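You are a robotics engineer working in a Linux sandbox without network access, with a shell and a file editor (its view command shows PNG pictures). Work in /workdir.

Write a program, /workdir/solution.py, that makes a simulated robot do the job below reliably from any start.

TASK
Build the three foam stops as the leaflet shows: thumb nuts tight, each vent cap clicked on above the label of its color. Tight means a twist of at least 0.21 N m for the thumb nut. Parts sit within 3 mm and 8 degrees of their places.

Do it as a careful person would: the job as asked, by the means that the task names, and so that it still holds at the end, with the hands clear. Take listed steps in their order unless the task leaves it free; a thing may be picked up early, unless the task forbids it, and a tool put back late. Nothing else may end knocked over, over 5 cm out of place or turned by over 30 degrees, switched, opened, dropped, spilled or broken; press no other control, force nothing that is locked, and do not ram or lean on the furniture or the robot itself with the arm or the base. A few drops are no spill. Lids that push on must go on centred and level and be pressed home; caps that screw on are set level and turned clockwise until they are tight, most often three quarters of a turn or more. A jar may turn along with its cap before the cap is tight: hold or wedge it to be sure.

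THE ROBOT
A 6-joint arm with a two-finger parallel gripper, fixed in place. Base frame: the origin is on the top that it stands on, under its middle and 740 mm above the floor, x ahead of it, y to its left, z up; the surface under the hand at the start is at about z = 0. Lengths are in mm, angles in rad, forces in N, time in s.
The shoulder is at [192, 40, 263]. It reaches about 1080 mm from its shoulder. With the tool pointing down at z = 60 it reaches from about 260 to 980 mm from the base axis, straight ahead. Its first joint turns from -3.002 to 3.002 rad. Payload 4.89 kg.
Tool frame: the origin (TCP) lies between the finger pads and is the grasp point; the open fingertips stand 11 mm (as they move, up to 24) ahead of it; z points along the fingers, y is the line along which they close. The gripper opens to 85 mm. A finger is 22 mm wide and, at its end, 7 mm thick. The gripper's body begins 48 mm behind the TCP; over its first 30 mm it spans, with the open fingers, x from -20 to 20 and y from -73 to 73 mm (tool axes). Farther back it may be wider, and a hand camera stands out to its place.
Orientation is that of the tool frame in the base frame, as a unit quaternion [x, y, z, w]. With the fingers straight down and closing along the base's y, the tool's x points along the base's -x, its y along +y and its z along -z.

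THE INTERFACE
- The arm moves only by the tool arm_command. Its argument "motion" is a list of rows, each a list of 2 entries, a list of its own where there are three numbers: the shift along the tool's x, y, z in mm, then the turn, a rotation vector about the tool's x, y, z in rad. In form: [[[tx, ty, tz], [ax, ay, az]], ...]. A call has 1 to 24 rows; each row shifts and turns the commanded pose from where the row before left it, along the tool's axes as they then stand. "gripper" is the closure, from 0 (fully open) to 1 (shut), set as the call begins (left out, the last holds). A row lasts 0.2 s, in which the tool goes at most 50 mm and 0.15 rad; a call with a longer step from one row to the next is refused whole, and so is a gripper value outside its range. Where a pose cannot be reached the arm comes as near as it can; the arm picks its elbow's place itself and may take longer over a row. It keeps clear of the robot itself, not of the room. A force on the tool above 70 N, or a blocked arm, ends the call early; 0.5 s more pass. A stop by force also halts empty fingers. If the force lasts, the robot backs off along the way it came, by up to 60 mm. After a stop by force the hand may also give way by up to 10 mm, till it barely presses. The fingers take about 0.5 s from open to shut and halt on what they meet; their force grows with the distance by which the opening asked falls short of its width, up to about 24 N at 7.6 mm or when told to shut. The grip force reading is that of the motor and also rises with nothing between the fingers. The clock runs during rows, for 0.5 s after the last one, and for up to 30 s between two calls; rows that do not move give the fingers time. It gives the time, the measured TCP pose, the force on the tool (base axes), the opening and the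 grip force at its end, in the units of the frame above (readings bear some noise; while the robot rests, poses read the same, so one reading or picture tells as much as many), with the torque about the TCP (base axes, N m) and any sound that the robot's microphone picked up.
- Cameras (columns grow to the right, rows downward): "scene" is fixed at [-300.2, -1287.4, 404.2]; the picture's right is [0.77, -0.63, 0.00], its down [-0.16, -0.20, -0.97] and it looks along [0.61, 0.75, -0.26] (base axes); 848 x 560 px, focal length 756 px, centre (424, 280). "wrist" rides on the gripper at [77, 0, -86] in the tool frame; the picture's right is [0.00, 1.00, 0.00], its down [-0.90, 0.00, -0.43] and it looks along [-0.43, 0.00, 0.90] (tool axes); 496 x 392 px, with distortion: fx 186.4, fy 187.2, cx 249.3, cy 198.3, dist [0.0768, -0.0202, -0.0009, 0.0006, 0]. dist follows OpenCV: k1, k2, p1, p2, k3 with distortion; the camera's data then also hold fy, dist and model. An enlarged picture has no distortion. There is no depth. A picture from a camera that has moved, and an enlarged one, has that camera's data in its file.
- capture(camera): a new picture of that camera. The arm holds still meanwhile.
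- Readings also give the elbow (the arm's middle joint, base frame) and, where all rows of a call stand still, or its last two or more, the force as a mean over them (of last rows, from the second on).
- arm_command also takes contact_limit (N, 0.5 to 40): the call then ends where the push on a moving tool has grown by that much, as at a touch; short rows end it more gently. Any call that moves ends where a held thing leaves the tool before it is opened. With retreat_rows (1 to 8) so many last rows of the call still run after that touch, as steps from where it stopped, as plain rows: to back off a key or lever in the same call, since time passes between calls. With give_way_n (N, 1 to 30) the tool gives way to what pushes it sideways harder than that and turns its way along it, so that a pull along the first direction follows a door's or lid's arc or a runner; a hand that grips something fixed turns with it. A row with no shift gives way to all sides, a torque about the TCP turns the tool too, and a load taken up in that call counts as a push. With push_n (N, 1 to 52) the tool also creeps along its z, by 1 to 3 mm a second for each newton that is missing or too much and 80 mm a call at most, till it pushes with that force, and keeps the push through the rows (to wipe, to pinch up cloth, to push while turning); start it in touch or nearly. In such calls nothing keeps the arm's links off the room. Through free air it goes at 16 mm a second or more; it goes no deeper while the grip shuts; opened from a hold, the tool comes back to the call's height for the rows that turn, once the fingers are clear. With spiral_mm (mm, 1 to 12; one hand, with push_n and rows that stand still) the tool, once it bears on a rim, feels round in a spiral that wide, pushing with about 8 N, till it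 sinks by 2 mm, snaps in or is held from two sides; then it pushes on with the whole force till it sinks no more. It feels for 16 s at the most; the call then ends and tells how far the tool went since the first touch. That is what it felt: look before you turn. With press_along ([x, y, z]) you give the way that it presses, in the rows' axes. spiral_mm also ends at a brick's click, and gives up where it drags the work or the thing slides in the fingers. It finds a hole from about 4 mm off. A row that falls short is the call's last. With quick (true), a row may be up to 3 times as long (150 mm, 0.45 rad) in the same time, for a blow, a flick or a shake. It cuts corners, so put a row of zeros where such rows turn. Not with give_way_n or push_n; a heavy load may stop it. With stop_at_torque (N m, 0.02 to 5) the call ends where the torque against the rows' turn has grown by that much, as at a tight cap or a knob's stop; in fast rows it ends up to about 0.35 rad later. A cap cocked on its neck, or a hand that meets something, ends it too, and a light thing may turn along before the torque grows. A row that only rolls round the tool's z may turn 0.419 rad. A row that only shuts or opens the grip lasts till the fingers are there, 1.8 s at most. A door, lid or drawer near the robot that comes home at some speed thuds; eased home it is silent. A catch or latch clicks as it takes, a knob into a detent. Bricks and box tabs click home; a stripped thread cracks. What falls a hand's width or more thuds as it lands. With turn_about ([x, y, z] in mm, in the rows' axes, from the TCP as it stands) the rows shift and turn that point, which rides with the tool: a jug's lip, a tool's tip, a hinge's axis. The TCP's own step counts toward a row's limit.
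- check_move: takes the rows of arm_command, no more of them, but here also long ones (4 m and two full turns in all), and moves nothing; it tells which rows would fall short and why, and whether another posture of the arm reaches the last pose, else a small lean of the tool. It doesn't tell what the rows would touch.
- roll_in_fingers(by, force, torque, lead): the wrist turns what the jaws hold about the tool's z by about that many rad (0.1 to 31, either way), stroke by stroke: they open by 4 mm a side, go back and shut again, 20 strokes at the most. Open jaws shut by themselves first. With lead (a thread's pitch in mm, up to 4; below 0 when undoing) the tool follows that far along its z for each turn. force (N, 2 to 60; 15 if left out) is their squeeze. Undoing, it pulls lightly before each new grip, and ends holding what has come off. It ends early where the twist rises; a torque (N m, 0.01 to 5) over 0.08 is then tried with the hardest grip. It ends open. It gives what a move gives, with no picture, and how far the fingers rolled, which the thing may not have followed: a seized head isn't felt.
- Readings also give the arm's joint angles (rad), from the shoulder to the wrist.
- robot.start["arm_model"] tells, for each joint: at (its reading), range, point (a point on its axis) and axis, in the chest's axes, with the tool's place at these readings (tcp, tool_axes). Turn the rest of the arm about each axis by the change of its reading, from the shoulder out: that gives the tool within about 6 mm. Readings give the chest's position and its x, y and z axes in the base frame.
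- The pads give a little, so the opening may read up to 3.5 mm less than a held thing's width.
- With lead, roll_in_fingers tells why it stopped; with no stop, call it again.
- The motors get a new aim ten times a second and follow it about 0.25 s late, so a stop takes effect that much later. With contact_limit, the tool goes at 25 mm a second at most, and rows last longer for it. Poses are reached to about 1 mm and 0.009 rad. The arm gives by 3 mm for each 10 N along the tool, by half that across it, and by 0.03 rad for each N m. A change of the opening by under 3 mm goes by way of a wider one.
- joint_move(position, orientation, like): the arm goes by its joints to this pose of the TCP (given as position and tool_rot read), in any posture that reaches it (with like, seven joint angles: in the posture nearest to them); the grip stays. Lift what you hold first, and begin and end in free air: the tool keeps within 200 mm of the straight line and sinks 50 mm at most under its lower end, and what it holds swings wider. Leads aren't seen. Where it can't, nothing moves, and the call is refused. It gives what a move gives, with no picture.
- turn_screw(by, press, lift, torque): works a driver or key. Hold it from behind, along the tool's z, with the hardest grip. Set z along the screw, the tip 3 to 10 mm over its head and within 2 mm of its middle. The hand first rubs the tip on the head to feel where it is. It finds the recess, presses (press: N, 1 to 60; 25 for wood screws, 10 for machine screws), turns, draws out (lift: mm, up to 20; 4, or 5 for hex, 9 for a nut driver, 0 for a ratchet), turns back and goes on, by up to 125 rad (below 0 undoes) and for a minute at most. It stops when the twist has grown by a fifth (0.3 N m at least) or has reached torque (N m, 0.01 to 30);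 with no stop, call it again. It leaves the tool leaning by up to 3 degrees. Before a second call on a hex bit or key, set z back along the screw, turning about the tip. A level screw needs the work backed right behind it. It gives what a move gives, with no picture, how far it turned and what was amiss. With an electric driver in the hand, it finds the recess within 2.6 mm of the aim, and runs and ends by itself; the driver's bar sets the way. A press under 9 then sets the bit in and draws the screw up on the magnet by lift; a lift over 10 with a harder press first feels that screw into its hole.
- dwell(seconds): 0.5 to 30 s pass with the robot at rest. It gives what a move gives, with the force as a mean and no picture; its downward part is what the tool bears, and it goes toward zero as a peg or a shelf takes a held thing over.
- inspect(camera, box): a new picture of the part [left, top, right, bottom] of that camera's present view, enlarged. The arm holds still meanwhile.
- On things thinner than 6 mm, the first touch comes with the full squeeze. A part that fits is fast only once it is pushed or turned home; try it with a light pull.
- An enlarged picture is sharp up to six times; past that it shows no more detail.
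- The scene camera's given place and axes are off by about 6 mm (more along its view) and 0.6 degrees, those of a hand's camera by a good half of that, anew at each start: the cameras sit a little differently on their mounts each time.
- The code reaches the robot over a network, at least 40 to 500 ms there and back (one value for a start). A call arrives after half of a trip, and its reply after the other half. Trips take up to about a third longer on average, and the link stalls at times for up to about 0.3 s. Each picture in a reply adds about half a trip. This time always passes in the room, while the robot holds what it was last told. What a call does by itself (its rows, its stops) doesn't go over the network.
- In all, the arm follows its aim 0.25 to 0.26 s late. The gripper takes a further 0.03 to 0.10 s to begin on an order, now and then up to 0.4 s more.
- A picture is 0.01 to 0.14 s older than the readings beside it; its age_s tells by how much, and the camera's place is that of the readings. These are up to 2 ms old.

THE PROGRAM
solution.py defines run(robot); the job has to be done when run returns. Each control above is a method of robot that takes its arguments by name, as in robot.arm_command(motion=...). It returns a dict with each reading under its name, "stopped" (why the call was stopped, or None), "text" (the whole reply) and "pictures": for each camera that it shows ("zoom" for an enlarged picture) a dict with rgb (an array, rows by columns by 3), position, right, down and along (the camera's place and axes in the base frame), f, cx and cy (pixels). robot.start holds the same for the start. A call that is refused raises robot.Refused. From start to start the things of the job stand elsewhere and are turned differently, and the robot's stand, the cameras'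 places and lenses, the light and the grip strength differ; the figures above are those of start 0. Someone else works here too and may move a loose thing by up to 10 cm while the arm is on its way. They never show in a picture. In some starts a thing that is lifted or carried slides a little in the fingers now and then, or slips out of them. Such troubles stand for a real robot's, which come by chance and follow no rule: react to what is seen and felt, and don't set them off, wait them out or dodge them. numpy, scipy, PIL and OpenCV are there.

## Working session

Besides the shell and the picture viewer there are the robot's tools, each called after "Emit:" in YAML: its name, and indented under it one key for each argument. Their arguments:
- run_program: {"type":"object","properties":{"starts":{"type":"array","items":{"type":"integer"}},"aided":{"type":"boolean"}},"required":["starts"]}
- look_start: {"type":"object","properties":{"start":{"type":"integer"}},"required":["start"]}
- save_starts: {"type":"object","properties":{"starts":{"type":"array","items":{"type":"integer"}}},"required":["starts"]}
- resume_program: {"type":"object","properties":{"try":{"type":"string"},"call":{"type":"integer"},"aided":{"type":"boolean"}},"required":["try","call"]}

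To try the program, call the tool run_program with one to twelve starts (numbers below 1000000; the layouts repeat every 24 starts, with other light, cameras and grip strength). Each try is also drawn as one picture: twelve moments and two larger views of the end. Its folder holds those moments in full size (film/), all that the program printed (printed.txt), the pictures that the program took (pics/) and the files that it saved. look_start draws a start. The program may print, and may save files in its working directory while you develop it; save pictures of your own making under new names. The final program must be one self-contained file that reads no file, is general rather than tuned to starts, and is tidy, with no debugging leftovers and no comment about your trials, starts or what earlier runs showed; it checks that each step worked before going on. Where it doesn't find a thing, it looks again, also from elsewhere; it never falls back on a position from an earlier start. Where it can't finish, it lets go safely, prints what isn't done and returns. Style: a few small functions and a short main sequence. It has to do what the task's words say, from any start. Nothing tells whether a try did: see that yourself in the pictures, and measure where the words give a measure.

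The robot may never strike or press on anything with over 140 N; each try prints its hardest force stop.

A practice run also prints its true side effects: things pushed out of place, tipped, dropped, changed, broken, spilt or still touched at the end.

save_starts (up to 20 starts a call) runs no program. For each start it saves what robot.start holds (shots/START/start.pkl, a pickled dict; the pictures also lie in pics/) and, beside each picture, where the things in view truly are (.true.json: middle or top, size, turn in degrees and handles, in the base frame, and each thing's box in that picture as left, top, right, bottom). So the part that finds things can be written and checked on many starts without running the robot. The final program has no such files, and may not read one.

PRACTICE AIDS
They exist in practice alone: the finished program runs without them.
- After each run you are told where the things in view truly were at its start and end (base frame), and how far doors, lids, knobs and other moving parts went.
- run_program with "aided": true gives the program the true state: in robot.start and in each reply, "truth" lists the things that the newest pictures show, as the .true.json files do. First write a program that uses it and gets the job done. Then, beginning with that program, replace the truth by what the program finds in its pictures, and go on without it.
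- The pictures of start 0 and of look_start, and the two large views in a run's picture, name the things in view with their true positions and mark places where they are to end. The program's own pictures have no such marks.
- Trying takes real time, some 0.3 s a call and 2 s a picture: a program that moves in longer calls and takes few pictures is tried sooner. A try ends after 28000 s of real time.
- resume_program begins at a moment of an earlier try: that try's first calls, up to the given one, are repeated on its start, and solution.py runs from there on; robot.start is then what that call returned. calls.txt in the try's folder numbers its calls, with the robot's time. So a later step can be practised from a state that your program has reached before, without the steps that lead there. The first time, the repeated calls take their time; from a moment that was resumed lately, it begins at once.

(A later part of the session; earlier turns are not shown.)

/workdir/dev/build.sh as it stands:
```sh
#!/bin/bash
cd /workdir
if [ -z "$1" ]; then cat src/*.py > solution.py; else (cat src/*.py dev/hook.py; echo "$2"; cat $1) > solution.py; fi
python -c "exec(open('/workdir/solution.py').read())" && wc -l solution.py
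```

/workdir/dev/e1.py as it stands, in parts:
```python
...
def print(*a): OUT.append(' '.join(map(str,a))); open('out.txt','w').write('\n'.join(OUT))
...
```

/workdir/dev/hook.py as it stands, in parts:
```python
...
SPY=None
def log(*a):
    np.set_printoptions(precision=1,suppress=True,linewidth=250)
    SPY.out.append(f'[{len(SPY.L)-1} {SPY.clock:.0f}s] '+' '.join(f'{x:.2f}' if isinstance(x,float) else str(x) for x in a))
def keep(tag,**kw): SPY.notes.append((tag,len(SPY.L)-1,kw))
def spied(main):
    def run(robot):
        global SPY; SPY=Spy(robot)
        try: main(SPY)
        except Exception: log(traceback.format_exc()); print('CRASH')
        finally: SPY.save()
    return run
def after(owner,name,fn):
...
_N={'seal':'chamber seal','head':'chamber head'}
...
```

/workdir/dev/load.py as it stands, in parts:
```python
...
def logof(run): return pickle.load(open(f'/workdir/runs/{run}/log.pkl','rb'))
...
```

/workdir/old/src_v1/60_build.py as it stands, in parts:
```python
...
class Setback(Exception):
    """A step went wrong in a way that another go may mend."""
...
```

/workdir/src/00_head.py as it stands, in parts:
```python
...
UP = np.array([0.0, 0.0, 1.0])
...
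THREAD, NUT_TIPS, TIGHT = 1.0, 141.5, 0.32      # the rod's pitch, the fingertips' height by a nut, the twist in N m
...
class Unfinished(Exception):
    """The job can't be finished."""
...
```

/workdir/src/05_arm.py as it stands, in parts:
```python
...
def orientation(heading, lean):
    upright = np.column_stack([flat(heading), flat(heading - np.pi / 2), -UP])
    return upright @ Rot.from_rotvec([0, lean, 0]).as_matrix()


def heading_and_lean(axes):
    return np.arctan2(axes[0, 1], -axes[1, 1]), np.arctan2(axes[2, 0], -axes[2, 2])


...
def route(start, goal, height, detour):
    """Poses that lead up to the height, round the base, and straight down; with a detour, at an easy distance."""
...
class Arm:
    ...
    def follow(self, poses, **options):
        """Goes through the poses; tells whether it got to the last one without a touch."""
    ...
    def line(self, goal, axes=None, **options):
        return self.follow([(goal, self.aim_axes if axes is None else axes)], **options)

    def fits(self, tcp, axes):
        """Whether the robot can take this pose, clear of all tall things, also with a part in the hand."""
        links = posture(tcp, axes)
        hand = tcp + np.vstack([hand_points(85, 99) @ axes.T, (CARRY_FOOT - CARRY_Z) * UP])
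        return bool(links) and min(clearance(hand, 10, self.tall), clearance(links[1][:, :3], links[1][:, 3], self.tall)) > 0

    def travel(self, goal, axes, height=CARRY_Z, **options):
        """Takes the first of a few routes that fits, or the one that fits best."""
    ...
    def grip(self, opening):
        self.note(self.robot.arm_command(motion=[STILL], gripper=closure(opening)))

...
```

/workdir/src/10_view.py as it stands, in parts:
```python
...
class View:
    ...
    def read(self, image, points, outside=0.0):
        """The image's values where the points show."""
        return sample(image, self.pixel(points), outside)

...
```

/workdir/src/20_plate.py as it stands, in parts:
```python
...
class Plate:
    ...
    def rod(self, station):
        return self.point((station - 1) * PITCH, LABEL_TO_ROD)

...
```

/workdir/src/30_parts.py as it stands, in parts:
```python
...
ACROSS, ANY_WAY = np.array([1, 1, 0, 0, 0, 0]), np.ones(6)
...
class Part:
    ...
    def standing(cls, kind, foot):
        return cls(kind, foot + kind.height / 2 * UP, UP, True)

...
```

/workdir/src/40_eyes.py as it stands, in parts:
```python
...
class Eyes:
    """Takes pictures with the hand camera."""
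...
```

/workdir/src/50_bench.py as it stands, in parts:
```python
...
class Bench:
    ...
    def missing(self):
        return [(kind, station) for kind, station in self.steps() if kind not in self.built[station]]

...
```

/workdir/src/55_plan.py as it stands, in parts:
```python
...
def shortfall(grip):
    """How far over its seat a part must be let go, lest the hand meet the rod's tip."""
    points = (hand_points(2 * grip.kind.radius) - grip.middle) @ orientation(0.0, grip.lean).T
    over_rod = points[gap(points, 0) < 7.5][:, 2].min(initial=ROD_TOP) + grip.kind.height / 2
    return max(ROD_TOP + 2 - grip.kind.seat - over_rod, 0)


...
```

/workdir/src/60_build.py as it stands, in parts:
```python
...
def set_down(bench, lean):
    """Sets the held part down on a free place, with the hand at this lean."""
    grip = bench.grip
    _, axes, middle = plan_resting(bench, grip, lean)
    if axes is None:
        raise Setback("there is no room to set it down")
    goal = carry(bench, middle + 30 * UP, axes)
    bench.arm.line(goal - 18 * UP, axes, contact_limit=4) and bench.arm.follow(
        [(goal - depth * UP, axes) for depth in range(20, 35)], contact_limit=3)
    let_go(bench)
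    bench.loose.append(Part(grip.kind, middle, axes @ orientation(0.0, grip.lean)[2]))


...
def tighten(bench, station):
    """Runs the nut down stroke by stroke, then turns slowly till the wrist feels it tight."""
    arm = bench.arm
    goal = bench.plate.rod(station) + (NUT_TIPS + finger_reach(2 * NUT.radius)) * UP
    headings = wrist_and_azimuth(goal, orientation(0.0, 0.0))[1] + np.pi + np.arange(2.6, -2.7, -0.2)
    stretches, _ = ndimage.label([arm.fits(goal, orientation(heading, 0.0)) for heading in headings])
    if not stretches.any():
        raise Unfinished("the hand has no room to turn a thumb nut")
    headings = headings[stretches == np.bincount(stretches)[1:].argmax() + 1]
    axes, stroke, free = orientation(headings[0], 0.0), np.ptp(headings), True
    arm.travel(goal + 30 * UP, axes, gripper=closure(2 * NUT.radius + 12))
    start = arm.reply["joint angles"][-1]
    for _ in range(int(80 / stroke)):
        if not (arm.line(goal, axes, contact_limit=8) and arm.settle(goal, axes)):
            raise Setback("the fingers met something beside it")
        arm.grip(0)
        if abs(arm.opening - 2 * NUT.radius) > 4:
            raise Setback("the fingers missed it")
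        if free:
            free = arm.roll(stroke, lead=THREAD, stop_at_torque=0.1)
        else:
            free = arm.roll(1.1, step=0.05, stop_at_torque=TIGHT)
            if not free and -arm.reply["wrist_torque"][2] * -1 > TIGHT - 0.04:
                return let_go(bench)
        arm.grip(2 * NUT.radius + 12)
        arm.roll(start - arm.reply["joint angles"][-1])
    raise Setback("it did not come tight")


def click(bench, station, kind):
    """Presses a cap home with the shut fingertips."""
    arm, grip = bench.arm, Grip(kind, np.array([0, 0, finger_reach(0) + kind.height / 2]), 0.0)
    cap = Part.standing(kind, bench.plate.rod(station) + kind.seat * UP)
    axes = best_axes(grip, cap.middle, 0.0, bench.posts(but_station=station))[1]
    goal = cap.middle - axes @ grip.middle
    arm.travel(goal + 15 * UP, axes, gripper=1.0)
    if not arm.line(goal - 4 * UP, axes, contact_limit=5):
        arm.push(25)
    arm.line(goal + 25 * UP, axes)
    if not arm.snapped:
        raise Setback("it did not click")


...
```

```bash
cd /workdir; python - <<'E'
import re
p='src/60_build.py'; s=open(p).read()
s=s.replace('''    bench.arm.line(goal - 18 * UP, axes, contact_limit=4) and bench.arm.follow(
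        [(goal - depth * UP, axes) for depth in range(20, 35)], contact_limit=3)
''','''    if bench.arm.line(goal - 18 * UP, axes, contact_limit=4):
        bench.arm.follow([(goal - depth * UP, axes) for depth in range(20, 35)], contact_limit=3)
''')
s=s.replace('''if not free and -arm.reply["wrist_torque"][2] * -1 > TIGHT - 0.04:''','''if not free and abs(arm.reply["wrist_torque"][2]) > TIGHT - 0.04:''')
s=s.replace('''    goal = cap.middle - axes @ grip.middle
    arm.travel(goal + 15''','''    if axes is None:
        raise Unfinished("the hand can't get over a vent cap")
    goal = cap.middle - axes @ grip.middle
    arm.travel(goal + 15''')
open(p,'w').write(s)
E
cat > dev/trace.py <<'E'
def near(part,far=60):
    c=[t for t in SPY.truth if t['name']==_N.get(part.kind.name,part.kind.name)]
    if not c: return '-'
    t=min(c,key=lambda t:np.linalg.norm(np.array(t['centre'])-part.middle)); d=np.array(t['centre'])-part.middle
    return f"true-est {np.round(d,1)} tilt {t['tilt']}" if np.linalg.norm(d)<far else '-'
def hl(a): return np.degrees(heading_and_lean(a)).round()
B=[None]
after(None,'calibrate',lambda r,*a:(log('plate',r[0].middle,np.degrees(r[0].yaw),r[1],r[2]),keep('cal',middle=r[0].middle,yaw=r[0].yaw,colours=r[0].colours,mount=r[1])))
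def _sv(r,b,v):
    B[0]=b; log('survey',len(v),'views',len(b.loose),'of',len(b.missing()),[(p.kind.name,p.middle.round().tolist(),p.axis.round(1).tolist()) for p in b.loose if not p.known])
    keep('survey',fixed=b.fixed,n=len(v))
after(Bench,'survey',_sv)
after(None,'plan_fitting',lambda r,b,ps,s:log('==',ps[0].kind.name,s,*([r[0].middle,hl(r[2]),hl(r[3]),'short',float(shortfall(r[1]))] if r else ['NOTE no plan'])))
after(None,'plan_righting',lambda r,b,p:log('   NOTE right',p.kind.name,p.middle,p.axis*10,*([r[0].middle,'upright at',float(np.degrees(r[0].lean)),hl(r[1]),'down',float(np.degrees(r[2]))] if r else ['no plan'])))
after(None,'find_posture',lambda r,v,p,f:(log('   NOTE posture',p.kind.name,len(v),r[0].middle,r[0].axis*10,float(r[1]),near(r[0])),keep('posture',kind=p.kind.name,middle=p.middle,axis=p.axis,n=len(v))))
def _fp(r,v,p,f):
    if f is ACROSS: log('   fit',r[0].middle-p.middle,float(r[1]),near(r[0])); keep('fit',kind=p.kind.name,middle=p.middle)
after(None,'fit_part',_fp)
after(None,'pick',lambda r,b,p,g,a:log('   held',b.grip.middle-g.middle,'opening',b.arm.opening))
after(None,'sink',lambda r,b,z,s:log('   sink over',float(b.arm.tcp[2]-z),np.array(b.arm.reply['ft_force'])))
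after(Arm,'push',lambda r,arm,*a,**k:log('   push',a,k,arm.tcp))
def _rl(r,arm,angle,**k):
    if k: log('   roll',float(angle),r,'j',arm.reply['joint angles'][-1],'T',arm.reply['wrist_torque'],np.array(arm.reply['ft_force']),arm.tcp,arm.opening)
after(Arm,'roll',_rl)
after(None,'set_down',lambda r,b,l:log('   NOTE set down',b.loose[-1].middle,b.loose[-1].axis*10))
after(None,'fell_into_place',lambda r,b,k,s:log('   NOTE fell_into_place',r,near(Part.standing(k,b.plate.rod(s)+k.seat*UP),150)))
after(None,'click',lambda r,*a:log('   NOTE clicked'))
for _n in ('put_on','tighten','fit','carry','recover'): after(None,_n,lambda *a:None)
_close=Eyes.close
def _c(self,points):
    v=_close(self,points); b=B[0]
    if b and b.grip:
        p=Part(b.grip.kind,self.arm.tcp+self.arm.axes@b.grip.middle,UP); log('   in hand',near(p)); keep('inhand',kind=p.kind.name,middle=p.middle,tcp=self.arm.tcp,axes=self.arm.axes,opening=self.arm.opening)
    return v
Eyes.close=_c
# injected drops: DROPS={(kind name, station): (share of route, extra lean)}
_put=put_on
def put_on(bench,station,axes):
    d=DROPS.get(SPYKEY[0],DROPS.get('all',{})).pop((bench.grip.kind.name,station),None)
    if d:
        arm=bench.arm; goal=bench.plate.rod(station)+230*UP
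        poses=route((arm.aim,arm.aim_axes),(goal,axes),230,False); n=max(1,int(len(poses)*d[0]))
        arm.follow(poses[:n]); h,l=heading_and_lean(arm.aim_axes); a=orientation(h,l+d[1])
        if d[1] and arm.fits(arm.aim,a): arm.line(arm.aim,a)
        arm.grip(85); arm.grip(0); log('   NOTE injected drop',arm.tcp); raise Setback('injected drop')
    return _put(bench,station,axes)
SPYKEY=[None]
run=spied(run)
E
dev/build.sh dev/trace.py "DROPS={}"
```

```text
1190 solution.py
```

Emit:
run_program:
  starts: [1,3,4,5,8,10]
  aided: true

```text
start 1: the program ran to its end; ended at 1668 s after 919 calls; force stops 0; side effects: none; picture: runs/011_start1/film.png
truly, at the start (base frame, mm): chamber seal middle [342.0, -750.0, 18.0], turned -77.0 degrees; float middle [375.0, -391.0, 18.0], turned 92.0 degrees; sight tube middle [114.0, -260.0, 40.0], turned 179.0 degrees; chamber head middle [414.0, -498.0, 11.0], turned 136.0 degrees; chamber seal middle [358.0, -818.0, 18.0], turned -77.0 degrees; float middle [338.0, -470.0, 18.0], turned 85.0 degrees; sight tube middle [261.0, -186.0, 40.0], turned 65.0 degrees; chamber head middle [320.0, -607.0, 11.0], turned 33.0 degrees; chamber seal middle [373.0, -886.0, 18.0], turned -77.0 degrees; float middle [56.0, -447.0, 18.0], turned 166.0 degrees; sight tube middle [460.0, -241.0, 40.0], turned -98.0 degrees; chamber head middle [44.0, -649.0, 11.0], turned 126.0 degrees; thumb nut middle [201.0, -887.0, 7.0], turned 179.0 degrees; orange vent cap middle [401.0, -166.0, 10.0], turned 152.0 degrees; thumb nut middle [267.0, -433.0, 7.0], turned -61.0 degrees; green vent cap middle [345.0, -248.0, 10.0], turned 125.0 degrees
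truly, at the end (base frame, mm): chamber seal middle [205.0, -402.0, 40.0], turned 20.0 degrees; float middle [205.0, -401.0, 68.0], turned 137.0 degrees; sight tube middle [204.0, -500.0, 83.0], turned 178.0 degrees; chamber head middle [205.0, -597.0, 126.0], turned 70.0 degrees; chamber seal middle [205.0, -598.0, 41.0], turned 35.0 degrees; float middle [205.0, -499.0, 68.0], turned 137.0 degrees; sight tube middle [204.0, -598.0, 83.0], turned -31.0 degrees; chamber head middle [205.0, -500.0, 126.0], turned 18.0 degrees; chamber seal middle [205.0, -499.0, 41.0], turned 110.0 degrees; float middle [204.0, -598.0, 68.0], turned -179.0 degrees; sight tube middle [205.0, -402.0, 83.0], turned -143.0 degrees; chamber head middle [205.0, -402.0, 126.0], turned 141.0 degrees; thumb nut middle [205.0, -402.0, 143.0], turned 134.0 degrees; orange vent cap middle [401.0, -166.0, 10.0], turned 152.0 degrees; thumb nut middle [267.0, -433.0, 7.0], turned -61.0 degrees; green vent cap middle [345.0, -248.0, 10.0], turned 125.0 degrees
sight tube, foam stop 2: stopped in row 8: the held thing left the tool
sight tube, foam stop 2: a pose was out of reach
sight tube, foam stop 2: a pose was out of reach
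sight tube, foam stop 2: it is not where it was
thumb nut, foam stop 1: stopped in row 6: the held thing left the tool
thumb nut, foam stop 1: it did not come tight
thumb nut, foam stop 1: it did not come tight
thumb nut, foam stop 1: it did not come tight
thumb nut, foam stop 1: it did not come tight
thumb nut, foam stop 1: it did not come tight
Stopped: a thumb nut could not be put on. Not done: thumb nut on foam stop 1, thumb nut on foam stop 2, thumb nut on foam stop 3, orange vent cap on foam stop 1, green vent cap on foam stop 2, red vent cap on foam stop 3.

start 3: the program ran to its end; ended at 981 s after 649 calls; force stops 0; side effects: none; picture: runs/011_start3/film.png
truly, at the start (base frame, mm): chamber seal middle [749.0, -158.0, 18.0], turned -55.0 degrees; float middle [341.0, -136.0, 18.0], turned 37.0 degrees; sight tube middle [320.0, -238.0, 40.0], turned -70.0 degrees; chamber head middle [781.0, -375.0, 11.0], turned 52.0 degrees; chamber seal middle [790.0, -215.0, 18.0], turned -55.0 degrees; float middle [265.0, 169.0, 18.0], turned -158.0 degrees; sight tube middle [456.0, 300.0, 40.0], turned 48.0 degrees; chamber head middle [656.0, -122.0, 11.0], turned -86.0 degrees; chamber seal middle [830.0, -272.0, 18.0], turned -55.0 degrees; float middle [487.0, 123.0, 18.0], turned 16.0 degrees; sight tube middle [532.0, 4.0, 40.0], turned -146.0 degrees; chamber head middle [916.0, -211.0, 11.0], turned -34.0 degrees; thumb nut middle [590.0, -323.0, 7.0], turned -96.0 degrees; orange vent cap middle [423.0, 89.0, 10.0], turned -113.0 degrees; thumb nut middle [727.0, -52.0, 7.0], turned 46.0 degrees; green vent cap middle [514.0, -261.0, 10.0], turned -158.0 degrees
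truly, at the end (base frame, mm): chamber seal middle [429.0, -68.0, 40.0], turned -10.0 degrees; float middle [567.0, -208.0, 68.0], turned 23.0 degrees; sight tube middle [568.0, -207.0, 83.0], turned -41.0 degrees; chamber head middle [499.0, -137.0, 126.0], turned 52.0 degrees; chamber seal middle [499.0, -137.0, 40.0], turned -3.0 degrees; float middle [499.0, -138.0, 68.0], turned -144.0 degrees; sight tube middle [429.0, -69.0, 83.0], turned -4.0 degrees; chamber head middle [569.0, -207.0, 126.0], turned -101.0 degrees; chamber seal middle [568.0, -207.0, 40.0], turned -9.0 degrees; float middle [430.0, -69.0, 68.0], turned 39.0 degrees; sight tube middle [499.0, -137.0, 83.0], turned -168.0 degrees; chamber head middle [429.0, -69.0, 126.0], turned -42.0 degrees; thumb nut middle [429.0, -68.0, 143.0], turned -110.0 degrees; orange vent cap middle [429.0, -68.0, 166.0], turned -136.0 degrees; thumb nut middle [499.0, -138.0, 143.0], turned -52.0 degrees; green vent cap middle [499.0, -138.0, 166.0], turned -60.0 degrees
thumb nut, foam stop 3: it did not come tight
The three foam stops are built.

start 4: the program ran to its end; ended at 1556 s after 973 calls; force stops 0; side effects: none; picture: runs/011_start4/film.png
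truly, at the start (base frame, mm): chamber seal middle [886.0, -248.0, 18.0], turned -43.0 degrees; float middle [445.0, -398.0, 18.0], turned 138.0 degrees; sight tube middle [397.0, -345.0, 40.0], turned -56.0 degrees; chamber head middle [696.0, -184.0, 11.0], turned -89.0 degrees; chamber seal middle [937.0, -296.0, 18.0], turned -43.0 degrees; float middle [420.0, -39.0, 18.0], turned -67.0 degrees; sight tube middle [323.0, -172.0, 40.0], turned 173.0 degrees; chamber head middle [776.0, -363.0, 11.0], turned -45.0 degrees; chamber seal middle [988.0, -344.0, 18.0], turned -43.0 degrees; float middle [372.0, 62.0, 18.0], turned -60.0 degrees; sight tube middle [541.0, -108.0, 40.0], turned 145.0 degrees; chamber head middle [581.0, -574.0, 11.0], turned -113.0 degrees; thumb nut middle [521.0, -427.0, 7.0], turned 139.0 degrees; orange vent cap middle [385.0, -416.0, 10.0], turned 58.0 degrees; thumb nut middle [657.0, -118.0, 7.0], turned -110.0 degrees; green vent cap middle [615.0, -93.0, 10.0], turned 80.0 degrees
truly, at the end (base frame, mm): chamber seal middle [639.0, -349.0, 40.0], turned 10.0 degrees; float middle [501.0, -210.0, 68.0], turned -124.0 degrees; sight tube middle [639.0, -349.0, 83.0], turned -41.0 degrees; chamber head middle [638.0, -349.0, 126.0], turned -145.0 degrees; chamber seal middle [500.0, -210.0, 40.0], turned -119.0 degrees; float middle [570.0, -280.0, 68.0], turned -14.0 degrees; sight tube middle [500.0, -210.0, 83.0], turned -171.0 degrees; chamber head middle [500.0, -210.0, 126.0], turned -53.0 degrees; chamber seal middle [569.0, -279.0, 40.0], turned -141.0 degrees; float middle [639.0, -348.0, 68.0], turned -65.0 degrees; sight tube middle [569.0, -280.0, 83.0], turned 130.0 degrees; chamber head middle [569.0,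 -280.0, 126.0], turned -79.0 degrees; thumb nut middle [500.0, -210.0, 143.0], turned 121.0 degrees; orange vent cap middle [500.0, -210.0, 166.0], turned 80.0 degrees; thumb nut middle [569.0, -279.0, 143.0], turned -179.0 degrees; green vent cap middle [569.0, -279.0, 166.0], turned 58.0 degrees
float, foam stop 2: the fingers missed it
head, foam stop 2: stopped in row 12: the held thing left the tool
head, foam stop 2: stopped in row 10: the held thing left the tool
thumb nut, foam stop 2: it did not come tight
thumb nut, foam stop 3: it did not come tight
thumb nut, foam stop 3: it did not come tight
The three foam stops are built.

start 5: the program ran to its end; ended at 1125 s after 768 calls; force stops 0; side effects: none; picture: runs/011_start5/film.png
truly, at the start (base frame, mm): chamber seal middle [866.0, -275.0, 18.0], turned -49.0 degrees; float middle [326.0, -310.0, 18.0], turned 96.0 degrees; sight tube middle [261.0, -159.0, 40.0], turned -67.0 degrees; chamber head middle [427.0, -292.0, 11.0], turned 113.0 degrees; chamber seal middle [912.0, -328.0, 18.0], turned -49.0 degrees; float middle [394.0, 138.0, 18.0], turned -26.0 degrees; sight tube middle [596.0, -168.0, 40.0], turned -80.0 degrees; chamber head middle [537.0, -525.0, 11.0], turned 63.0 degrees; chamber seal middle [957.0, -381.0, 18.0], turned -49.0 degrees; float middle [359.0, -96.0, 18.0], turned -123.0 degrees; sight tube middle [488.0, -71.0, 40.0], turned -126.0 degrees; chamber head middle [730.0, -286.0, 11.0], turned -162.0 degrees; thumb nut middle [687.0, -145.0, 7.0], turned 104.0 degrees; orange vent cap middle [433.0, -97.0, 10.0], turned -33.0 degrees; thumb nut middle [536.0, -426.0, 7.0], turned -7.0 degrees; green vent cap middle [648.0, -204.0,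 10.0], turned 133.0 degrees
truly, at the end (base frame, mm): chamber seal middle [500.0, -210.0, 40.0], turned 71.0 degrees; float middle [570.0, -280.0, 68.0], turned -174.0 degrees; sight tube middle [638.0, -349.0, 83.0], turned -52.0 degrees; chamber head middle [638.0, -349.0, 126.0], turned 53.0 degrees; chamber seal middle [569.0, -280.0, 41.0], turned -117.0 degrees; float middle [500.0, -209.0, 68.0], turned -4.0 degrees; sight tube middle [500.0, -211.0, 83.0], turned -95.0 degrees; chamber head middle [499.0, -210.0, 126.0], turned 78.0 degrees; chamber seal middle [638.0, -349.0, 41.0], turned 162.0 degrees; float middle [639.0, -348.0, 68.0], turned -123.0 degrees; sight tube middle [569.0, -279.0, 83.0], turned -142.0 degrees; chamber head middle [569.0, -280.0, 126.0], turned -178.0 degrees; thumb nut middle [687.0, -145.0, 7.0], turned 104.0 degrees; orange vent cap middle [433.0, -97.0, 10.0], turned -33.0 degrees; thumb nut middle [536.0, -426.0, 7.0], turned -7.0 degrees; green vent cap middle [648.0, -204.0, 10.0], turned 133.0 degrees
thumb nut, foam stop 1: it did not come tight
thumb nut, foam stop 1: it did not come tight
thumb nut, foam stop 1: it did not come tight
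thumb nut, foam stop 1: it did not come tight
thumb nut, foam stop 1: it did not come tight
thumb nut, foam stop 1: it did not come tight
Stopped: a thumb nut could not be put on. Not done: thumb nut on foam stop 1, thumb nut on foam stop 2, thumb nut on foam stop 3, orange vent cap on foam stop 1, green vent cap on foam stop 2, red vent cap on foam stop 3.

start 8: the program ran to its end; ended at 1580 s after 956 calls; force stops 0; side effects: none; picture: runs/011_start8/film.png
truly, at the start (base frame, mm): chamber seal middle [891.0, -313.0, 18.0], turned -76.0 degrees; float middle [567.0, -108.0, 18.0], turned -142.0 degrees; sight tube middle [478.0, 98.0, 40.0], turned -13.0 degrees; chamber head middle [754.0, -532.0, 11.0], turned -27.0 degrees; chamber seal middle [908.0, -381.0, 18.0], turned -76.0 degrees; float middle [729.0, -284.0, 18.0], turned 5.0 degrees; sight tube middle [458.0, -40.0, 40.0], turned 83.0 degrees; chamber head middle [997.0, -250.0, 11.0], turned 98.0 degrees; chamber seal middle [925.0, -449.0, 18.0], turned -76.0 degrees; float middle [311.0, -164.0, 18.0], turned -2.0 degrees; sight tube middle [230.0, -190.0, 40.0], turned 24.0 degrees; chamber head middle [716.0, -443.0, 11.0], turned -61.0 degrees; thumb nut middle [370.0, -317.0, 7.0], turned -134.0 degrees; orange vent cap middle [549.0, 158.0, 10.0], turned -169.0 degrees; thumb nut middle [560.0, -556.0, 7.0], turned 41.0 degrees; green vent cap middle [484.0, -106.0, 10.0], turned -169.0 degrees
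truly, at the end (base frame, mm): chamber seal middle [500.0, -210.0, 40.0], turned 58.0 degrees; float middle [570.0, -280.0, 68.0], turned -89.0 degrees; sight tube middle [500.0, -210.0, 83.0], turned -50.0 degrees; chamber head middle [499.0, -210.0, 126.0], turned -28.0 degrees; chamber seal middle [570.0, -279.0, 41.0], turned -136.0 degrees; float middle [639.0, -349.0, 68.0], turned -10.0 degrees; sight tube middle [569.0, -279.0, 83.0], turned 60.0 degrees; chamber head middle [639.0, -348.0, 126.0], turned -90.0 degrees; chamber seal middle [639.0, -348.0, 41.0], turned 134.0 degrees; float middle [500.0, -210.0, 68.0], turned 81.0 degrees; sight tube middle [639.0, -349.0, 83.0], turned 46.0 degrees; chamber head middle [569.0, -279.0, 126.0], turned -84.0 degrees; thumb nut middle [370.0, -317.0, 7.0], turned -134.0 degrees; orange vent cap middle [549.0, 158.0, 10.0], turned -169.0 degrees; thumb nut middle [560.0, -556.0, 7.0], turned 41.0 degrees; green vent cap middle [484.0, -106.0, 10.0], turned -169.0 degrees
head, foam stop 3: the fingers met something beside it
head, foam stop 3: the fingers met something beside it
head, foam stop 3: the fingers met something beside it
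thumb nut, foam stop 1: it did not come tight
thumb nut, foam stop 1: it did not come tight
thumb nut, foam stop 1: it did not come tight
thumb nut, foam stop 1: it did not come tight
thumb nut, foam stop 1: it did not come tight
thumb nut, foam stop 1: it did not come tight
Stopped: a thumb nut could not be put on. Not done: thumb nut on foam stop 1, thumb nut on foam stop 2, thumb nut on foam stop 3, orange vent cap on foam stop 1, green vent cap on foam stop 2, red vent cap on foam stop 3.

start 10: the program ran to its end; ended at 1165 s after 807 calls; force stops 0; side effects: none; picture: runs/011_start10/film.png
truly, at the start (base frame, mm): chamber seal middle [438.0, -152.0, 18.0], turned -141.0 degrees; float middle [771.0, 232.0, 18.0], turned 177.0 degrees; sight tube middle [791.0, 473.0, 40.0], turned 90.0 degrees; chamber head middle [241.0, -27.0, 11.0], turned 24.0 degrees; chamber seal middle [383.0, -197.0, 18.0], turned -141.0 degrees; float middle [745.0, 352.0, 18.0], turned -116.0 degrees; sight tube middle [659.0, 423.0, 40.0], turned 8.0 degrees; chamber head middle [268.0, 204.0, 11.0], turned 85.0 degrees; chamber seal middle [329.0, -241.0, 18.0], turned -141.0 degrees; float middle [866.0, 276.0, 18.0], turned 38.0 degrees; sight tube middle [680.0, 171.0, 40.0], turned 86.0 degrees; chamber head middle [200.0, -163.0, 11.0], turned -101.0 degrees; thumb nut middle [612.0, 109.0, 7.0], turned 135.0 degrees; orange vent cap middle [707.0, 105.0, 10.0], turned 34.0 degrees; thumb nut middle [351.0, -13.0, 7.0], turned 8.0 degrees; green vent cap middle [591.0, 316.0, 10.0], turned 173.0 degrees
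truly, at the end (base frame, mm): chamber seal middle [499.0, 138.0, 41.0], turned -163.0 degrees; float middle [568.0, 207.0, 68.0], turned 177.0 degrees; sight tube middle [568.0, 207.0, 83.0], turned 75.0 degrees; chamber head middle [429.0, 69.0, 126.0], turned 54.0 degrees; chamber seal middle [430.0, 69.0, 41.0], turned -66.0 degrees; float middle [499.0, 138.0, 68.0], turned -131.0 degrees; sight tube middle [498.0, 138.0, 83.0], turned -14.0 degrees; chamber head middle [568.0, 207.0, 126.0], turned 78.0 degrees; chamber seal middle [568.0, 207.0, 40.0], turned -28.0 degrees; float middle [430.0, 69.0, 68.0], turned 76.0 degrees; sight tube middle [429.0, 68.0, 83.0], turned 78.0 degrees; chamber head middle [498.0, 138.0, 126.0], turned -64.0 degrees; thumb nut middle [612.0, 109.0, 7.0], turned 135.0 degrees; orange vent cap middle [707.0, 105.0, 10.0], turned 34.0 degrees; thumb nut middle [351.0, -13.0, 7.0], turned 8.0 degrees; green vent cap middle [591.0, 316.0, 10.0], turned 173.0 degrees
thumb nut, foam stop 1: it did not come tight
thumb nut, foam stop 1: it did not come tight
thumb nut, foam stop 1: it did not come tight
thumb nut, foam stop 1: it did not come tight
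thumb nut, foam stop 1: it did not come tight
thumb nut, foam stop 1: it did not come tight
Stopped: a thumb nut could not be put on. Not done: thumb nut on foam stop 1, thumb nut on foam stop 2, thumb nut on foam stop 3, orange vent cap on foam stop 1, green vent cap on foam stop 2, red vent cap on foam stop 3.
```

```bash
cd /workdir; grep -n -A32 '== thumb nut 0' runs/011_start10/out.txt | grep -v '^[0-9]*-\[[0-9 ]*s\]    ! arm_command mean force' | cut -c1-200 | head -40; grep 'roll' runs/011_start3/out.txt | grep -v '!' | cut -c1-130 | head -50
```

```text
75:[231 430s] == thumb nut 0 [498.9 -53.3   7.2] [158.   0.] [-172.    0.] short 0.00
76-[233 435s]    fit [-0.2 -0.2  0. ] 0.94 -
77-[239 442s]    held [ 0.7 -0.  -0.5] opening 28.70
78-[242 447s]    in hand -
79-[243 450s]    ! arm_command stopped in row 1: the force on the tool changed by as much as was asked; the commanded pose now lies on the row's line, as far along as the tool got [-0.2 -0.2 -0.7]
80-[243 450s]    sink over 1.90 [-0.2 -0.2 -0.7]
81-[253 468s]    roll 5.20 True j 2.60 T [-0.11, 0.04, 0.01] [-2.7 -3.2  2.5] [568.2 207.4 165.1] 28.30
82-[258 479s]    roll 5.20 True j 2.61 T [0.04, -0.07, 0.06] [5.3 0.8 2.5] [567.5 207.  165. ] 28.50
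83-[266 492s]    roll 5.20 True j 2.61 T [-0.04, -0.01, -0.01] [-0.6 -0.7  2.5] [568.5 208.  164.9] 28.70
84-[272 503s]    roll 5.20 True j 2.60 T [-0.04, 0.03, 0.08] [-2.1 -3.5  4. ] [568.  207.3 165. ] 28.90
85-[277 514s]    roll 5.20 True j 2.60 T [-0.04, -0.03, -0.02] [-3.8  1.3  4.2] [567.9 207.3 165.3] 28.70
86-[285 527s]    roll 5.20 True j 2.60 T [0.07, 0.14, 0.02] [-5.8 -1.1  1.1] [567.6 207.2 164.4] 28.70
87-[292 539s]    roll 5.20 True j 2.60 T [0.18, 0.06, 0.03] [ 2.9  2.9 -0.2] [568.7 208.  165.2] 28.60
88-[300 550s]    ! arm_command stopped in row 5: the torque grew by the amount asked; the commanded pose is now the measured one [-0.1  1.6  0.8]
89-[300 550s]    roll 5.20 False j -1.31 T [0.02, 0.05, -0.08] [-0.1  1.6  0.8] [567.9 207.9 165.9] 28.60
90-[306 563s]    ! arm_command stopped in row 19: the torque grew by the amount asked; the commanded pose is now the measured one [ 0.8 -0.1  0. ]
91-[306 563s]    roll 1.10 False j -1.76 T [0.04, -0.04, -0.04] [ 0.8 -0.1  0. ] [568.  207.2 165.4] 28.50
92-[311 570s]    ! arm_command stopped in row 8: the torque grew by the amount asked; the commanded pose is now the measured one [-2.4 -0.2  0.6]
93-[311 570s]    roll 1.10 False j -2.28 T [-0.03, 0.1, 0.02] [-2.4 -0.2  0.6] [569.  206.1 165.9] 27.90
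94-[317 582s]    roll 1.10 True j -1.50 T [-0.05, 0.01, 0.19] [-2.8 -2.   0.4] [567.6 208.2 165.4] 28.60
95-[325 590s]    ! arm_command stopped in row 2: the torque grew by the amount asked; the commanded pose is now the measured one [-0.9 -1.2 -0.5]
96-[325 590s]    roll 5.20 False j -2.59 T [-0.05, 0.01, -0.11] [-0.9 -1.2 -0.5] [568.3 207.1 166.1] 28.80
97-[330 597s]    ! arm_command stopped in row 10: the torque grew by the amount asked; the commanded pose is now the measured one [ 0.  -0.3  0.9]
98-[330 597s]    roll 1.10 False j -2.21 T [-0.03, 0.05, 0.0] [ 0.  -0.3  0.9] [567.6 207.4 166. ] 28.50
99-[338 607s]    ! arm_command stopped in row 10: the torque grew by the amount asked; the commanded pose is now the measured one [-1.8 -0.1  1.2]
100-[338 607s]    roll 1.10 False j -2.21 T [0.05, 0.01, 0.0] [-1.8 -0.1  1.2] [568.4 206.7 164.8] 28.50
101-[345 616s]    ! arm_command stopped in row 10: the torque grew by the amount asked; the commanded pose is now the measured one [-0.4  0.3  0.3]
102-[345 616s]    roll 1.10 False j -2.20 T [0.07, -0.1, 0.03] [-0.4  0.3  0.3] [568.5 207.  166. ] 28.30
103-[347 618s]    SETBACK tighten it did not come tight
104-[356 628s]    ! arm_command stopped in row 2: the torque grew by the amount asked; the commanded pose is now the measured one [ 1.2  0.5 -0.5]
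105-[356 628s]    roll 5.20 False j -2.59 T [0.0, -0.01, -0.08] [ 1.2  0.5 -0.5] [567.9 207.2 165. ] 29.00
106-[361 635s]    ! arm_command stopped in row 10: the torque grew by the amount asked; the commanded pose is now the measured one [-0.1 -0.3  1.4]
107-[361 635s]    roll 1.10 False j -2.20 T [-0.01, 0.03, -0.01] [-0.1 -0.3  1.4] [567.9 207.5 166.1] 28.40
[261 434s]    roll 5.20 True j 2.60 T [-0.03, 0.0, 0.01] [-3.2 -0.9  1.1] [429.  -68.2 164.1] 28.10
[267 444s]    roll 5.20 True j 2.61 T [-0.06, 0.17, 0.02] [-4.6 -4.6  0. ] [428.4 -68.3 164.7] 27.90
[275 457s]    roll 5.20 True j 2.61 T [0.02, -0.06, 0.02] [-2.5 -2.6  0.8] [428.9 -68.4 164.6] 28.10
[281 467s]    roll 5.20 True j 2.60 T [-0.05, 0.03, 0.03] [-0.1  0.4  1.1] [428.5 -68.4 164.6] 28.20
[288 478s]    roll 5.20 True j 2.60 T [0.04, -0.01, 0.0] [-3.2 -2.9 -0.7] [428.7 -68.4 164.9] 28.10
[293 488s]    roll 5.20 True j 2.61 T [0.07, 0.03, -0.02] [-1.3 -0.6  3.4] [429.5 -68.4 164.1] 28.60
[298 497s]    roll 5.20 True j 2.60 T [-0.04, 0.06, 0.03] [-2.4 -0.9  0.4] [428.7 -68.4 164.4] 28.00
[304 505s]    roll 5.20 False j -1.31 T [0.01, -0.01, -0.05] [-0.4  1.   0.6] [429.3 -68.4 165.4] 27.90
[309 514s]    roll 1.10 False j -2.16 T [0.05, -0.03, -0.13] [0.  0.4 0.2] [429.  -68.4 165.2] 28.00
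[317 521s]    roll 1.10 False j -2.49 T [0.03, 0.03, -0.05] [-1.2  0.3  1.4] [429.3 -68.5 165.4] 28.40
[323 527s]    roll 1.10 False j -2.55 T [0.01, 0.03, -0.34] [ 0.5 -0.1  0.6] [429.2 -68.  165.2] 28.10
[348 567s]    roll 5.20 True j 2.60 T [-0.04, 0.09, 0.02] [-2.8 -1.8  0.1] [ 498.2 -137.6  165.2] 28.30
[355 579s]    roll 5.20 True j 2.60 T [0.02, -0.04, 0.05] [-2.7 -2.1  0.3] [ 498.2 -137.7  164.6] 28.10
[361 589s]    roll 5.20 True j 2.60 T [-0.08, 0.15, 0.03] [-1.1 -1.6  0.2] [ 497.9 -137.4  164.7] 28.10
[366 599s]    roll 5.20 True j 2.60 T [-0.02, 0.03, 0.0] [ 2.2 -3.7  0.4] [ 498.9 -137.7  163.8] 28.50
[372 609s]    roll 5.20 True j 2.60 T [0.02, -0.04, -0.02] [0.4 0.  1.7] [ 498.3 -137.7  165. ] 28.10
[378 620s]    roll 5.20 True j 2.61 T [0.05, 0.05, 0.01] [-3.9 -0.6  0.2] [ 498.4 -137.7  163.9] 28.60
[386 632s]    roll 5.20 True j 2.60 T [0.05, 0.07, 0.06] [-4.4 -2.1  4.1] [ 498.4 -137.7  164.1] 28.50
[394 643s]    roll 5.20 False j -1.32 T [-0.01, -0.04, -0.07] [-0.2 -0.8  0.6] [ 498.9 -137.4  165.6] 28.70
[399 651s]    roll 1.10 False j -2.15 T [-0.09, -0.15, -0.21] [1.3 0.1 0. ] [ 498.6 -136.9  165.4] 28.00
[404 656s]    roll 1.10 False j -2.52 T [0.03, -0.09, 0.0] [-1.1  0.7 -0.5] [ 498.5 -137.1  165.2] 28.40
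[409 661s]    roll 1.10 False j -2.57 T [0.04, 0.06, -0.27] [-0.3 -0.1  0.6] [ 498.5 -137.1  165.1] 28.10
[414 666s]    roll 1.10 False j -2.56 T [0.0, -0.05, -0.29] [ 0.6 -0.5  0.7] [ 498.5 -137.1  165.2] 27.90
[438 719s]    roll 5.20 True j 2.60 T [-0.03, 0.03, 0.06] [-0.6 -0.2  2.8] [ 567.8 -207.   164.1] 28.00
[443 728s]    roll 5.20 True j 2.61 T [0.0, -0.03, 0.04] [-3.6 -1.7  0.8] [ 567.7 -206.9  164.4] 28.30
[450 740s]    roll 5.20 True j 2.60 T [0.04, -0.01, -0.02] [-3.6 -1.7 -0.4] [ 567.4 -206.9  164.4] 27.80
[456 750s]    roll 5.20 True j 2.60 T [0.02, 0.0, 0.04] [-3.8 -1.6  0.2] [ 567.3 -206.9  163.7] 28.20
[461 760s]    roll 5.20 True j 2.61 T [0.03, -0.04, -0.01] [-2.  -5.   0.3] [ 567.9 -206.8  164.6] 28.40
[466 770s]    roll 5.20 True j 2.61 T [0.08, 0.01, 0.06] [-1.9 -3.5  1.6] [ 567.8 -206.9  164.5] 28.30
[474 783s]    roll 5.20 True j 2.61 T [0.03, -0.02, -0.01] [-2.2 -2.4 -0.4] [ 567.4 -206.8  165. ] 28.40
[479 791s]    roll 5.20 False j -1.31 T [0.02, 0.0, -0.04] [ 0.1 -0.7 -0.4] [ 568.2 -206.7  165.4] 28.70
[484 799s]    roll 1.10 False j -2.17 T [0.03, 0.14, -0.13] [ 1.  -0.1 -0.6] [ 567.9 -206.5  165.3] 27.70
[489 804s]    roll 1.10 False j -2.56 T [0.03, -0.06, -0.01] [-1.1  1.1  0.2] [ 568.  -206.6  165.5] 28.30
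[494 809s]    roll 1.10 False j -2.58 T [-0.02, 0.02, -0.21] [1.2 0.1 0.4] [ 568.  -206.5  165.6] 28.00
[499 813s]    roll 1.10 False j -2.54 T [0.0, -0.04, -0.19] [-0.6 -0.8  0.4] [ 567.8 -206.4  165.5] 27.70
[504 818s]    roll 1.10 False j -2.54 T [-0.08, -0.02, -0.23] [ 0.4  0.4 -0.4] [ 567.8 -206.3  165.6] 28.10
[509 823s]    roll 1.10 False j -2.54 T [0.08, 0.04, -0.27] [-0.5 -1.3  0.7] [ 567.9 -206.6  165.6] 28.00
[517 830s]    roll 1.10 False j -2.55 T [0.08, -0.08, -0.25] [-0.1 -0.5  0. ] [ 567.9 -206.8  165.7] 27.90
[526 839s]    roll 5.20 False j -2.56 T [-0.08, 0.0, -0.18] [ 0.4 -0.2  0.4] [ 567.9 -206.6  165.6] 28.10
[531 844s]    roll 1.10 False j -2.55 T [-0.12, 0.06, -0.17] [ 0.5  0.2 -0.3] [ 567.8 -206.7  165.5] 28.10
[537 850s]    roll 1.10 False j -2.55 T [-0.16, 0.02, -0.13] [ 2.4  0.5 -0.7] [ 567.7 -206.5  165.5] 27.80
[542 854s]    roll 1.10 False j -2.55 T [-0.03, -0.05, -0.22] [-1.5  0.1  0. ] [ 567.9 -206.7  165.5] 27.90
[550 861s]    roll 1.10 False j -2.55 T [-0.02, -0.06, -0.26] [-0.2 -0.5 -0.4] [ 567.9 -206.6  165.2] 27.70
[555 866s]    roll 1.10 False j -2.55 T [-0.08, -0.1, -0.22] [-0.4 -0.1  1. ] [ 567.8 -206.6  165.3] 28.00
[560 871s]    roll 1.10 False j -2.54 T [-0.05, -0.12, -0.17] [ 0.7  0.3 -1.2] [ 567.8 -206.5  165.3] 28.10
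[567 877s]    roll 1.10 False j -2.55 T [-0.04, -0.11, -0.27] [-1.2  0.6  0.8] [ 567.8 -206.5  165.3] 27.90
[572 882s]    roll 1.10 False j -2.55 T [0.05, 0.04, -0.22] [-0.5  0.   0.3] [ 567.8 -206.4  165.2] 28.20
[577 887s]    roll 1.10 False j -2.56 T [0.02, 0.02, -0.22] [0.  0.  1.1] [ 567.8 -206.4  165.3] 27.90
[582 892s]    roll 1.10 False j -2.56 T [-0.1, -0.04, -0.24] [-0.4  1.1 -0.5] [ 567.8 -206.4  165.4] 27.70
[590 899s]    roll 1.10 False j -2.55 T [0.0, 0.0, -0.27] [ 0.2 -1.   0.2] [ 567.6 -206.4  165.2] 28.30
```

```bash
cd /workdir; cat > dev/a.py <<'E'
import sys; sys.path.insert(0,'dev')
from load import *
L=logof('011_start3')
print(L[304][2].keys(), L[304][2]['text'])
print([t for t in L[304][2]['truth'] if t['name']=='thumb nut'][:1])
for i in list(range(296,326))+list(range(392,416)):
    n,k,r=L[i]
    t=[(t['centre'][2],t.get('yaw',t.get('turn'))) for t in r.get('truth',[]) if t['name']=='thumb nut' and t['centre'][2]>100]
    print(i,n,len(k.get('motion',[])),k.get('gripper'),k.get('stop_at_torque'),r['joint angles'][-1],r['wrist_torque'][2],r['opening'],r['grasp_force'],t,list(r['pictures']))
E
python dev/a.py | cut -c1-400
```

```text
dict_keys(['stopped', 'text', 'clock', 'position', 'tool_rot', 'ft_force', 'wrist_torque', 'opening', 'grasp_force', 'joint angles', 'elbow', "joints allow a turn about the tool's z of", 'chest position', 'chest axes', 'stopped in row 5', 'truth', 'pictures']) clock: 505.3
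position: [429.3, -68.4, 165.4]
tool_rot: [-0.374, 0.928, 0.001, -0.002]
ft_force: [-0.4, 1.0, 0.6]
wrist_torque: [0.01, -0.01, -0.05]
opening: 27.9
grasp_force: 44.0
joint angles: [-0.546, -0.052, 0.0, 2.417, 2.361, 1.574, -1.312]
elbow: [45.0, 18.1, 689.6]
joints allow a turn about the tool's z of: [4.363, -1.745]
chest position: [0.1, -0.1, 263.0]
chest axes: [[1.0, 0.0, 0.0], [0.0, 1.0, 0.0], [0.0, 0.0, 1.0]]
stopped in row 5: the torque grew by the amount asked; the commanded pose is now the measured one
[{'name': 'thumb nut', 'centre': [429.0, -68.0, 143.0], 'size': [29.0, 29.0, 13.0], 'yaw': -90.0, 'tilt': 0, 'foot_top_z': [137.0, 150.0]}]
296 arm_command 1 None None -2.599 -0.05 40.5 0.0 [(144.0, -71.0)] []
297 arm_command 1 1.0 None -2.601 0.02 28.6 43.8 [(144.0, -71.0)] []
298 arm_command 14 None 0.1 2.602 0.03 28.0 43.4 [(144.0, -9.0)] []
299 arm_command 1 0.5247058823529411 None 2.599 -0.01 40.3 0.0 [(144.0, -9.0)] []
300 arm_command 13 None None -2.601 0.02 40.3 0.0 [(144.0, -9.0)] []
301 arm_command 1 None None -2.592 -0.01 40.3 0.1 [(144.0, -9.0)] []
302 arm_command 1 None None -2.601 0.02 40.3 0.0 [(144.0, -9.0)] []
303 arm_command 1 1.0 None -2.602 0.02 29.0 43.7 [(144.0, -9.0)] []
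304 arm_command 14 None 0.1 -1.312 -0.05 27.9 44.0 [(143.0, -90.0)] []
305 arm_command 1 0.5247058823529411 None -1.312 0.03 39.9 0.1 [(143.0, -90.0)] []
306 arm_command 4 None None -2.601 0.01 39.9 0.0 [(143.0, -90.0)] []
307 arm_command 1 None None -2.595 -0.03 39.9 0.1 [(143.0, -90.0)] []
308 arm_command 1 1.0 None -2.594 -0.01 28.7 44.3 [(143.0, -90.0)] []
309 arm_command 23 None 0.32 -2.157 -0.13 28.0 43.5 [(143.0, -103.0)] []
310 arm_command 1 0.5247058823529411 None -2.162 0.0 41.3 0.1 [(143.0, -103.0)] []
311 arm_command 2 None None -2.595 0.03 41.3 0.0 [(143.0, -103.0)] []
312 arm_command 1 None None -2.602 -0.01 41.3 0.0 [(143.0, -103.0)] []
313 arm_command 1 None None -2.602 -0.01 41.3 0.1 [(143.0, -103.0)] []
314 arm_command 1 None None -2.601 0.0 41.3 0.1 [(143.0, -103.0)] []
315 arm_command 1 None None -2.601 0.01 41.3 0.2 [(143.0, -103.0)] []
316 arm_command 1 1.0 None -2.604 0.06 28.4 44.4 [(143.0, -103.0)] []
317 arm_command 23 None 0.32 -2.487 -0.05 28.4 43.8 [(143.0, -110.0)] []
318 arm_command 1 0.5247058823529411 None -2.489 -0.02 40.2 0.0 [(143.0, -110.0)] []
319 arm_command 1 None None -2.592 0.02 40.2 0.1 [(143.0, -110.0)] []
320 arm_command 1 None None -2.597 0.01 40.2 0.1 [(143.0, -110.0)] []
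321 arm_command 1 None None -2.597 -0.01 40.2 0.2 [(143.0, -110.0)] []
322 arm_command 1 1.0 None -2.597 0.09 28.1 44.3 [(143.0, -110.0)] []
323 arm_command 23 None 0.32 -2.553 -0.34 28.1 44.1 [(143.0, -110.0)] []
324 arm_command 1 0.528235294117647 None -2.564 0.0 39.8 0.2 [(143.0, -110.0)] []
325 arm_command 2 None None -2.562 -0.03 39.8 0.1 [(143.0, -110.0)] []
392 arm_command 1 None None -2.597 0.01 40.4 0.1 [(143.0, -110.0), (144.0, 46.0)] []
393 arm_command 1 1.0 None -2.597 0.0 28.7 43.6 [(143.0, -110.0), (144.0, 46.0)] []
394 arm_command 14 None 0.1 -1.316 -0.07 28.7 43.5 [(143.0, -110.0), (143.0, -32.0)] []
395 arm_command 1 0.5247058823529411 None -1.325 0.02 40.1 0.1 [(143.0, -110.0), (143.0, -32.0)] []
396 arm_command 4 None None -2.602 0.02 40.1 0.1 [(143.0, -110.0), (143.0, -32.0)] []
397 arm_command 1 None None -2.599 -0.01 40.1 0.0 [(143.0, -110.0), (143.0, -32.0)] []
398 arm_command 1 1.0 None -2.599 0.03 28.8 43.6 [(143.0, -110.0), (143.0, -31.0)] []
399 arm_command 23 None 0.32 -2.152 -0.21 28.0 43.5 [(143.0, -110.0), (143.0, -46.0)] []
400 arm_command 1 0.5247058823529411 None -2.155 -0.01 41.2 0.1 [(143.0, -110.0), (143.0, -46.0)] []
401 arm_command 2 None None -2.606 -0.02 41.2 0.1 [(143.0, -110.0), (143.0, -46.0)] []
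402 arm_command 1 None None -2.595 0.02 41.2 0.0 [(143.0, -110.0), (143.0, -46.0)] []
403 arm_command 1 1.0 None -2.595 -0.02 28.4 44.3 [(143.0, -110.0), (143.0, -46.0)] []
404 arm_command 23 None 0.32 -2.525 0.0 28.4 43.8 [(143.0, -110.0), (143.0, -51.0)] []
405 arm_command 1 0.5247058823529411 None -2.525 0.01 40.4 0.1 [(143.0, -110.0), (143.0, -51.0)] []
406 arm_command 1 None None -2.606 -0.01 40.4 0.0 [(143.0, -110.0), (143.0, -51.0)] []
407 arm_command 1 None None -2.595 -0.02 40.4 0.0 [(143.0, -110.0), (143.0, -51.0)] []
408 arm_command 1 1.0 None -2.597 0.04 28.1 43.5 [(143.0, -110.0), (143.0, -51.0)] []
409 arm_command 23 None 0.32 -2.573 -0.27 28.1 44.2 [(143.0, -110.0), (143.0, -52.0)] []
410 arm_command 1 0.5247058823529411 None -2.583 -0.05 41.2 0.0 [(143.0, -110.0), (143.0, -52.0)] []
411 arm_command 1 None None -2.601 0.01 41.2 0.1 [(143.0, -110.0), (143.0, -52.0)] []
412 arm_command 1 None None -2.601 0.01 41.2 0.1 [(143.0, -110.0), (143.0, -52.0)] []
413 arm_command 1 1.0 None -2.601 -0.08 27.9 43.7 [(143.0, -110.0), (143.0, -52.0)] []
414 arm_command 23 None 0.32 -2.559 -0.29 27.9 43.9 [(143.0, -110.0), (143.0, -52.0)] []
415 arm_command 1 0.5305882352941176 None -2.562 0.0 40.1 0.0 [(143.0, -110.0), (143.0, -52.0)] []
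```

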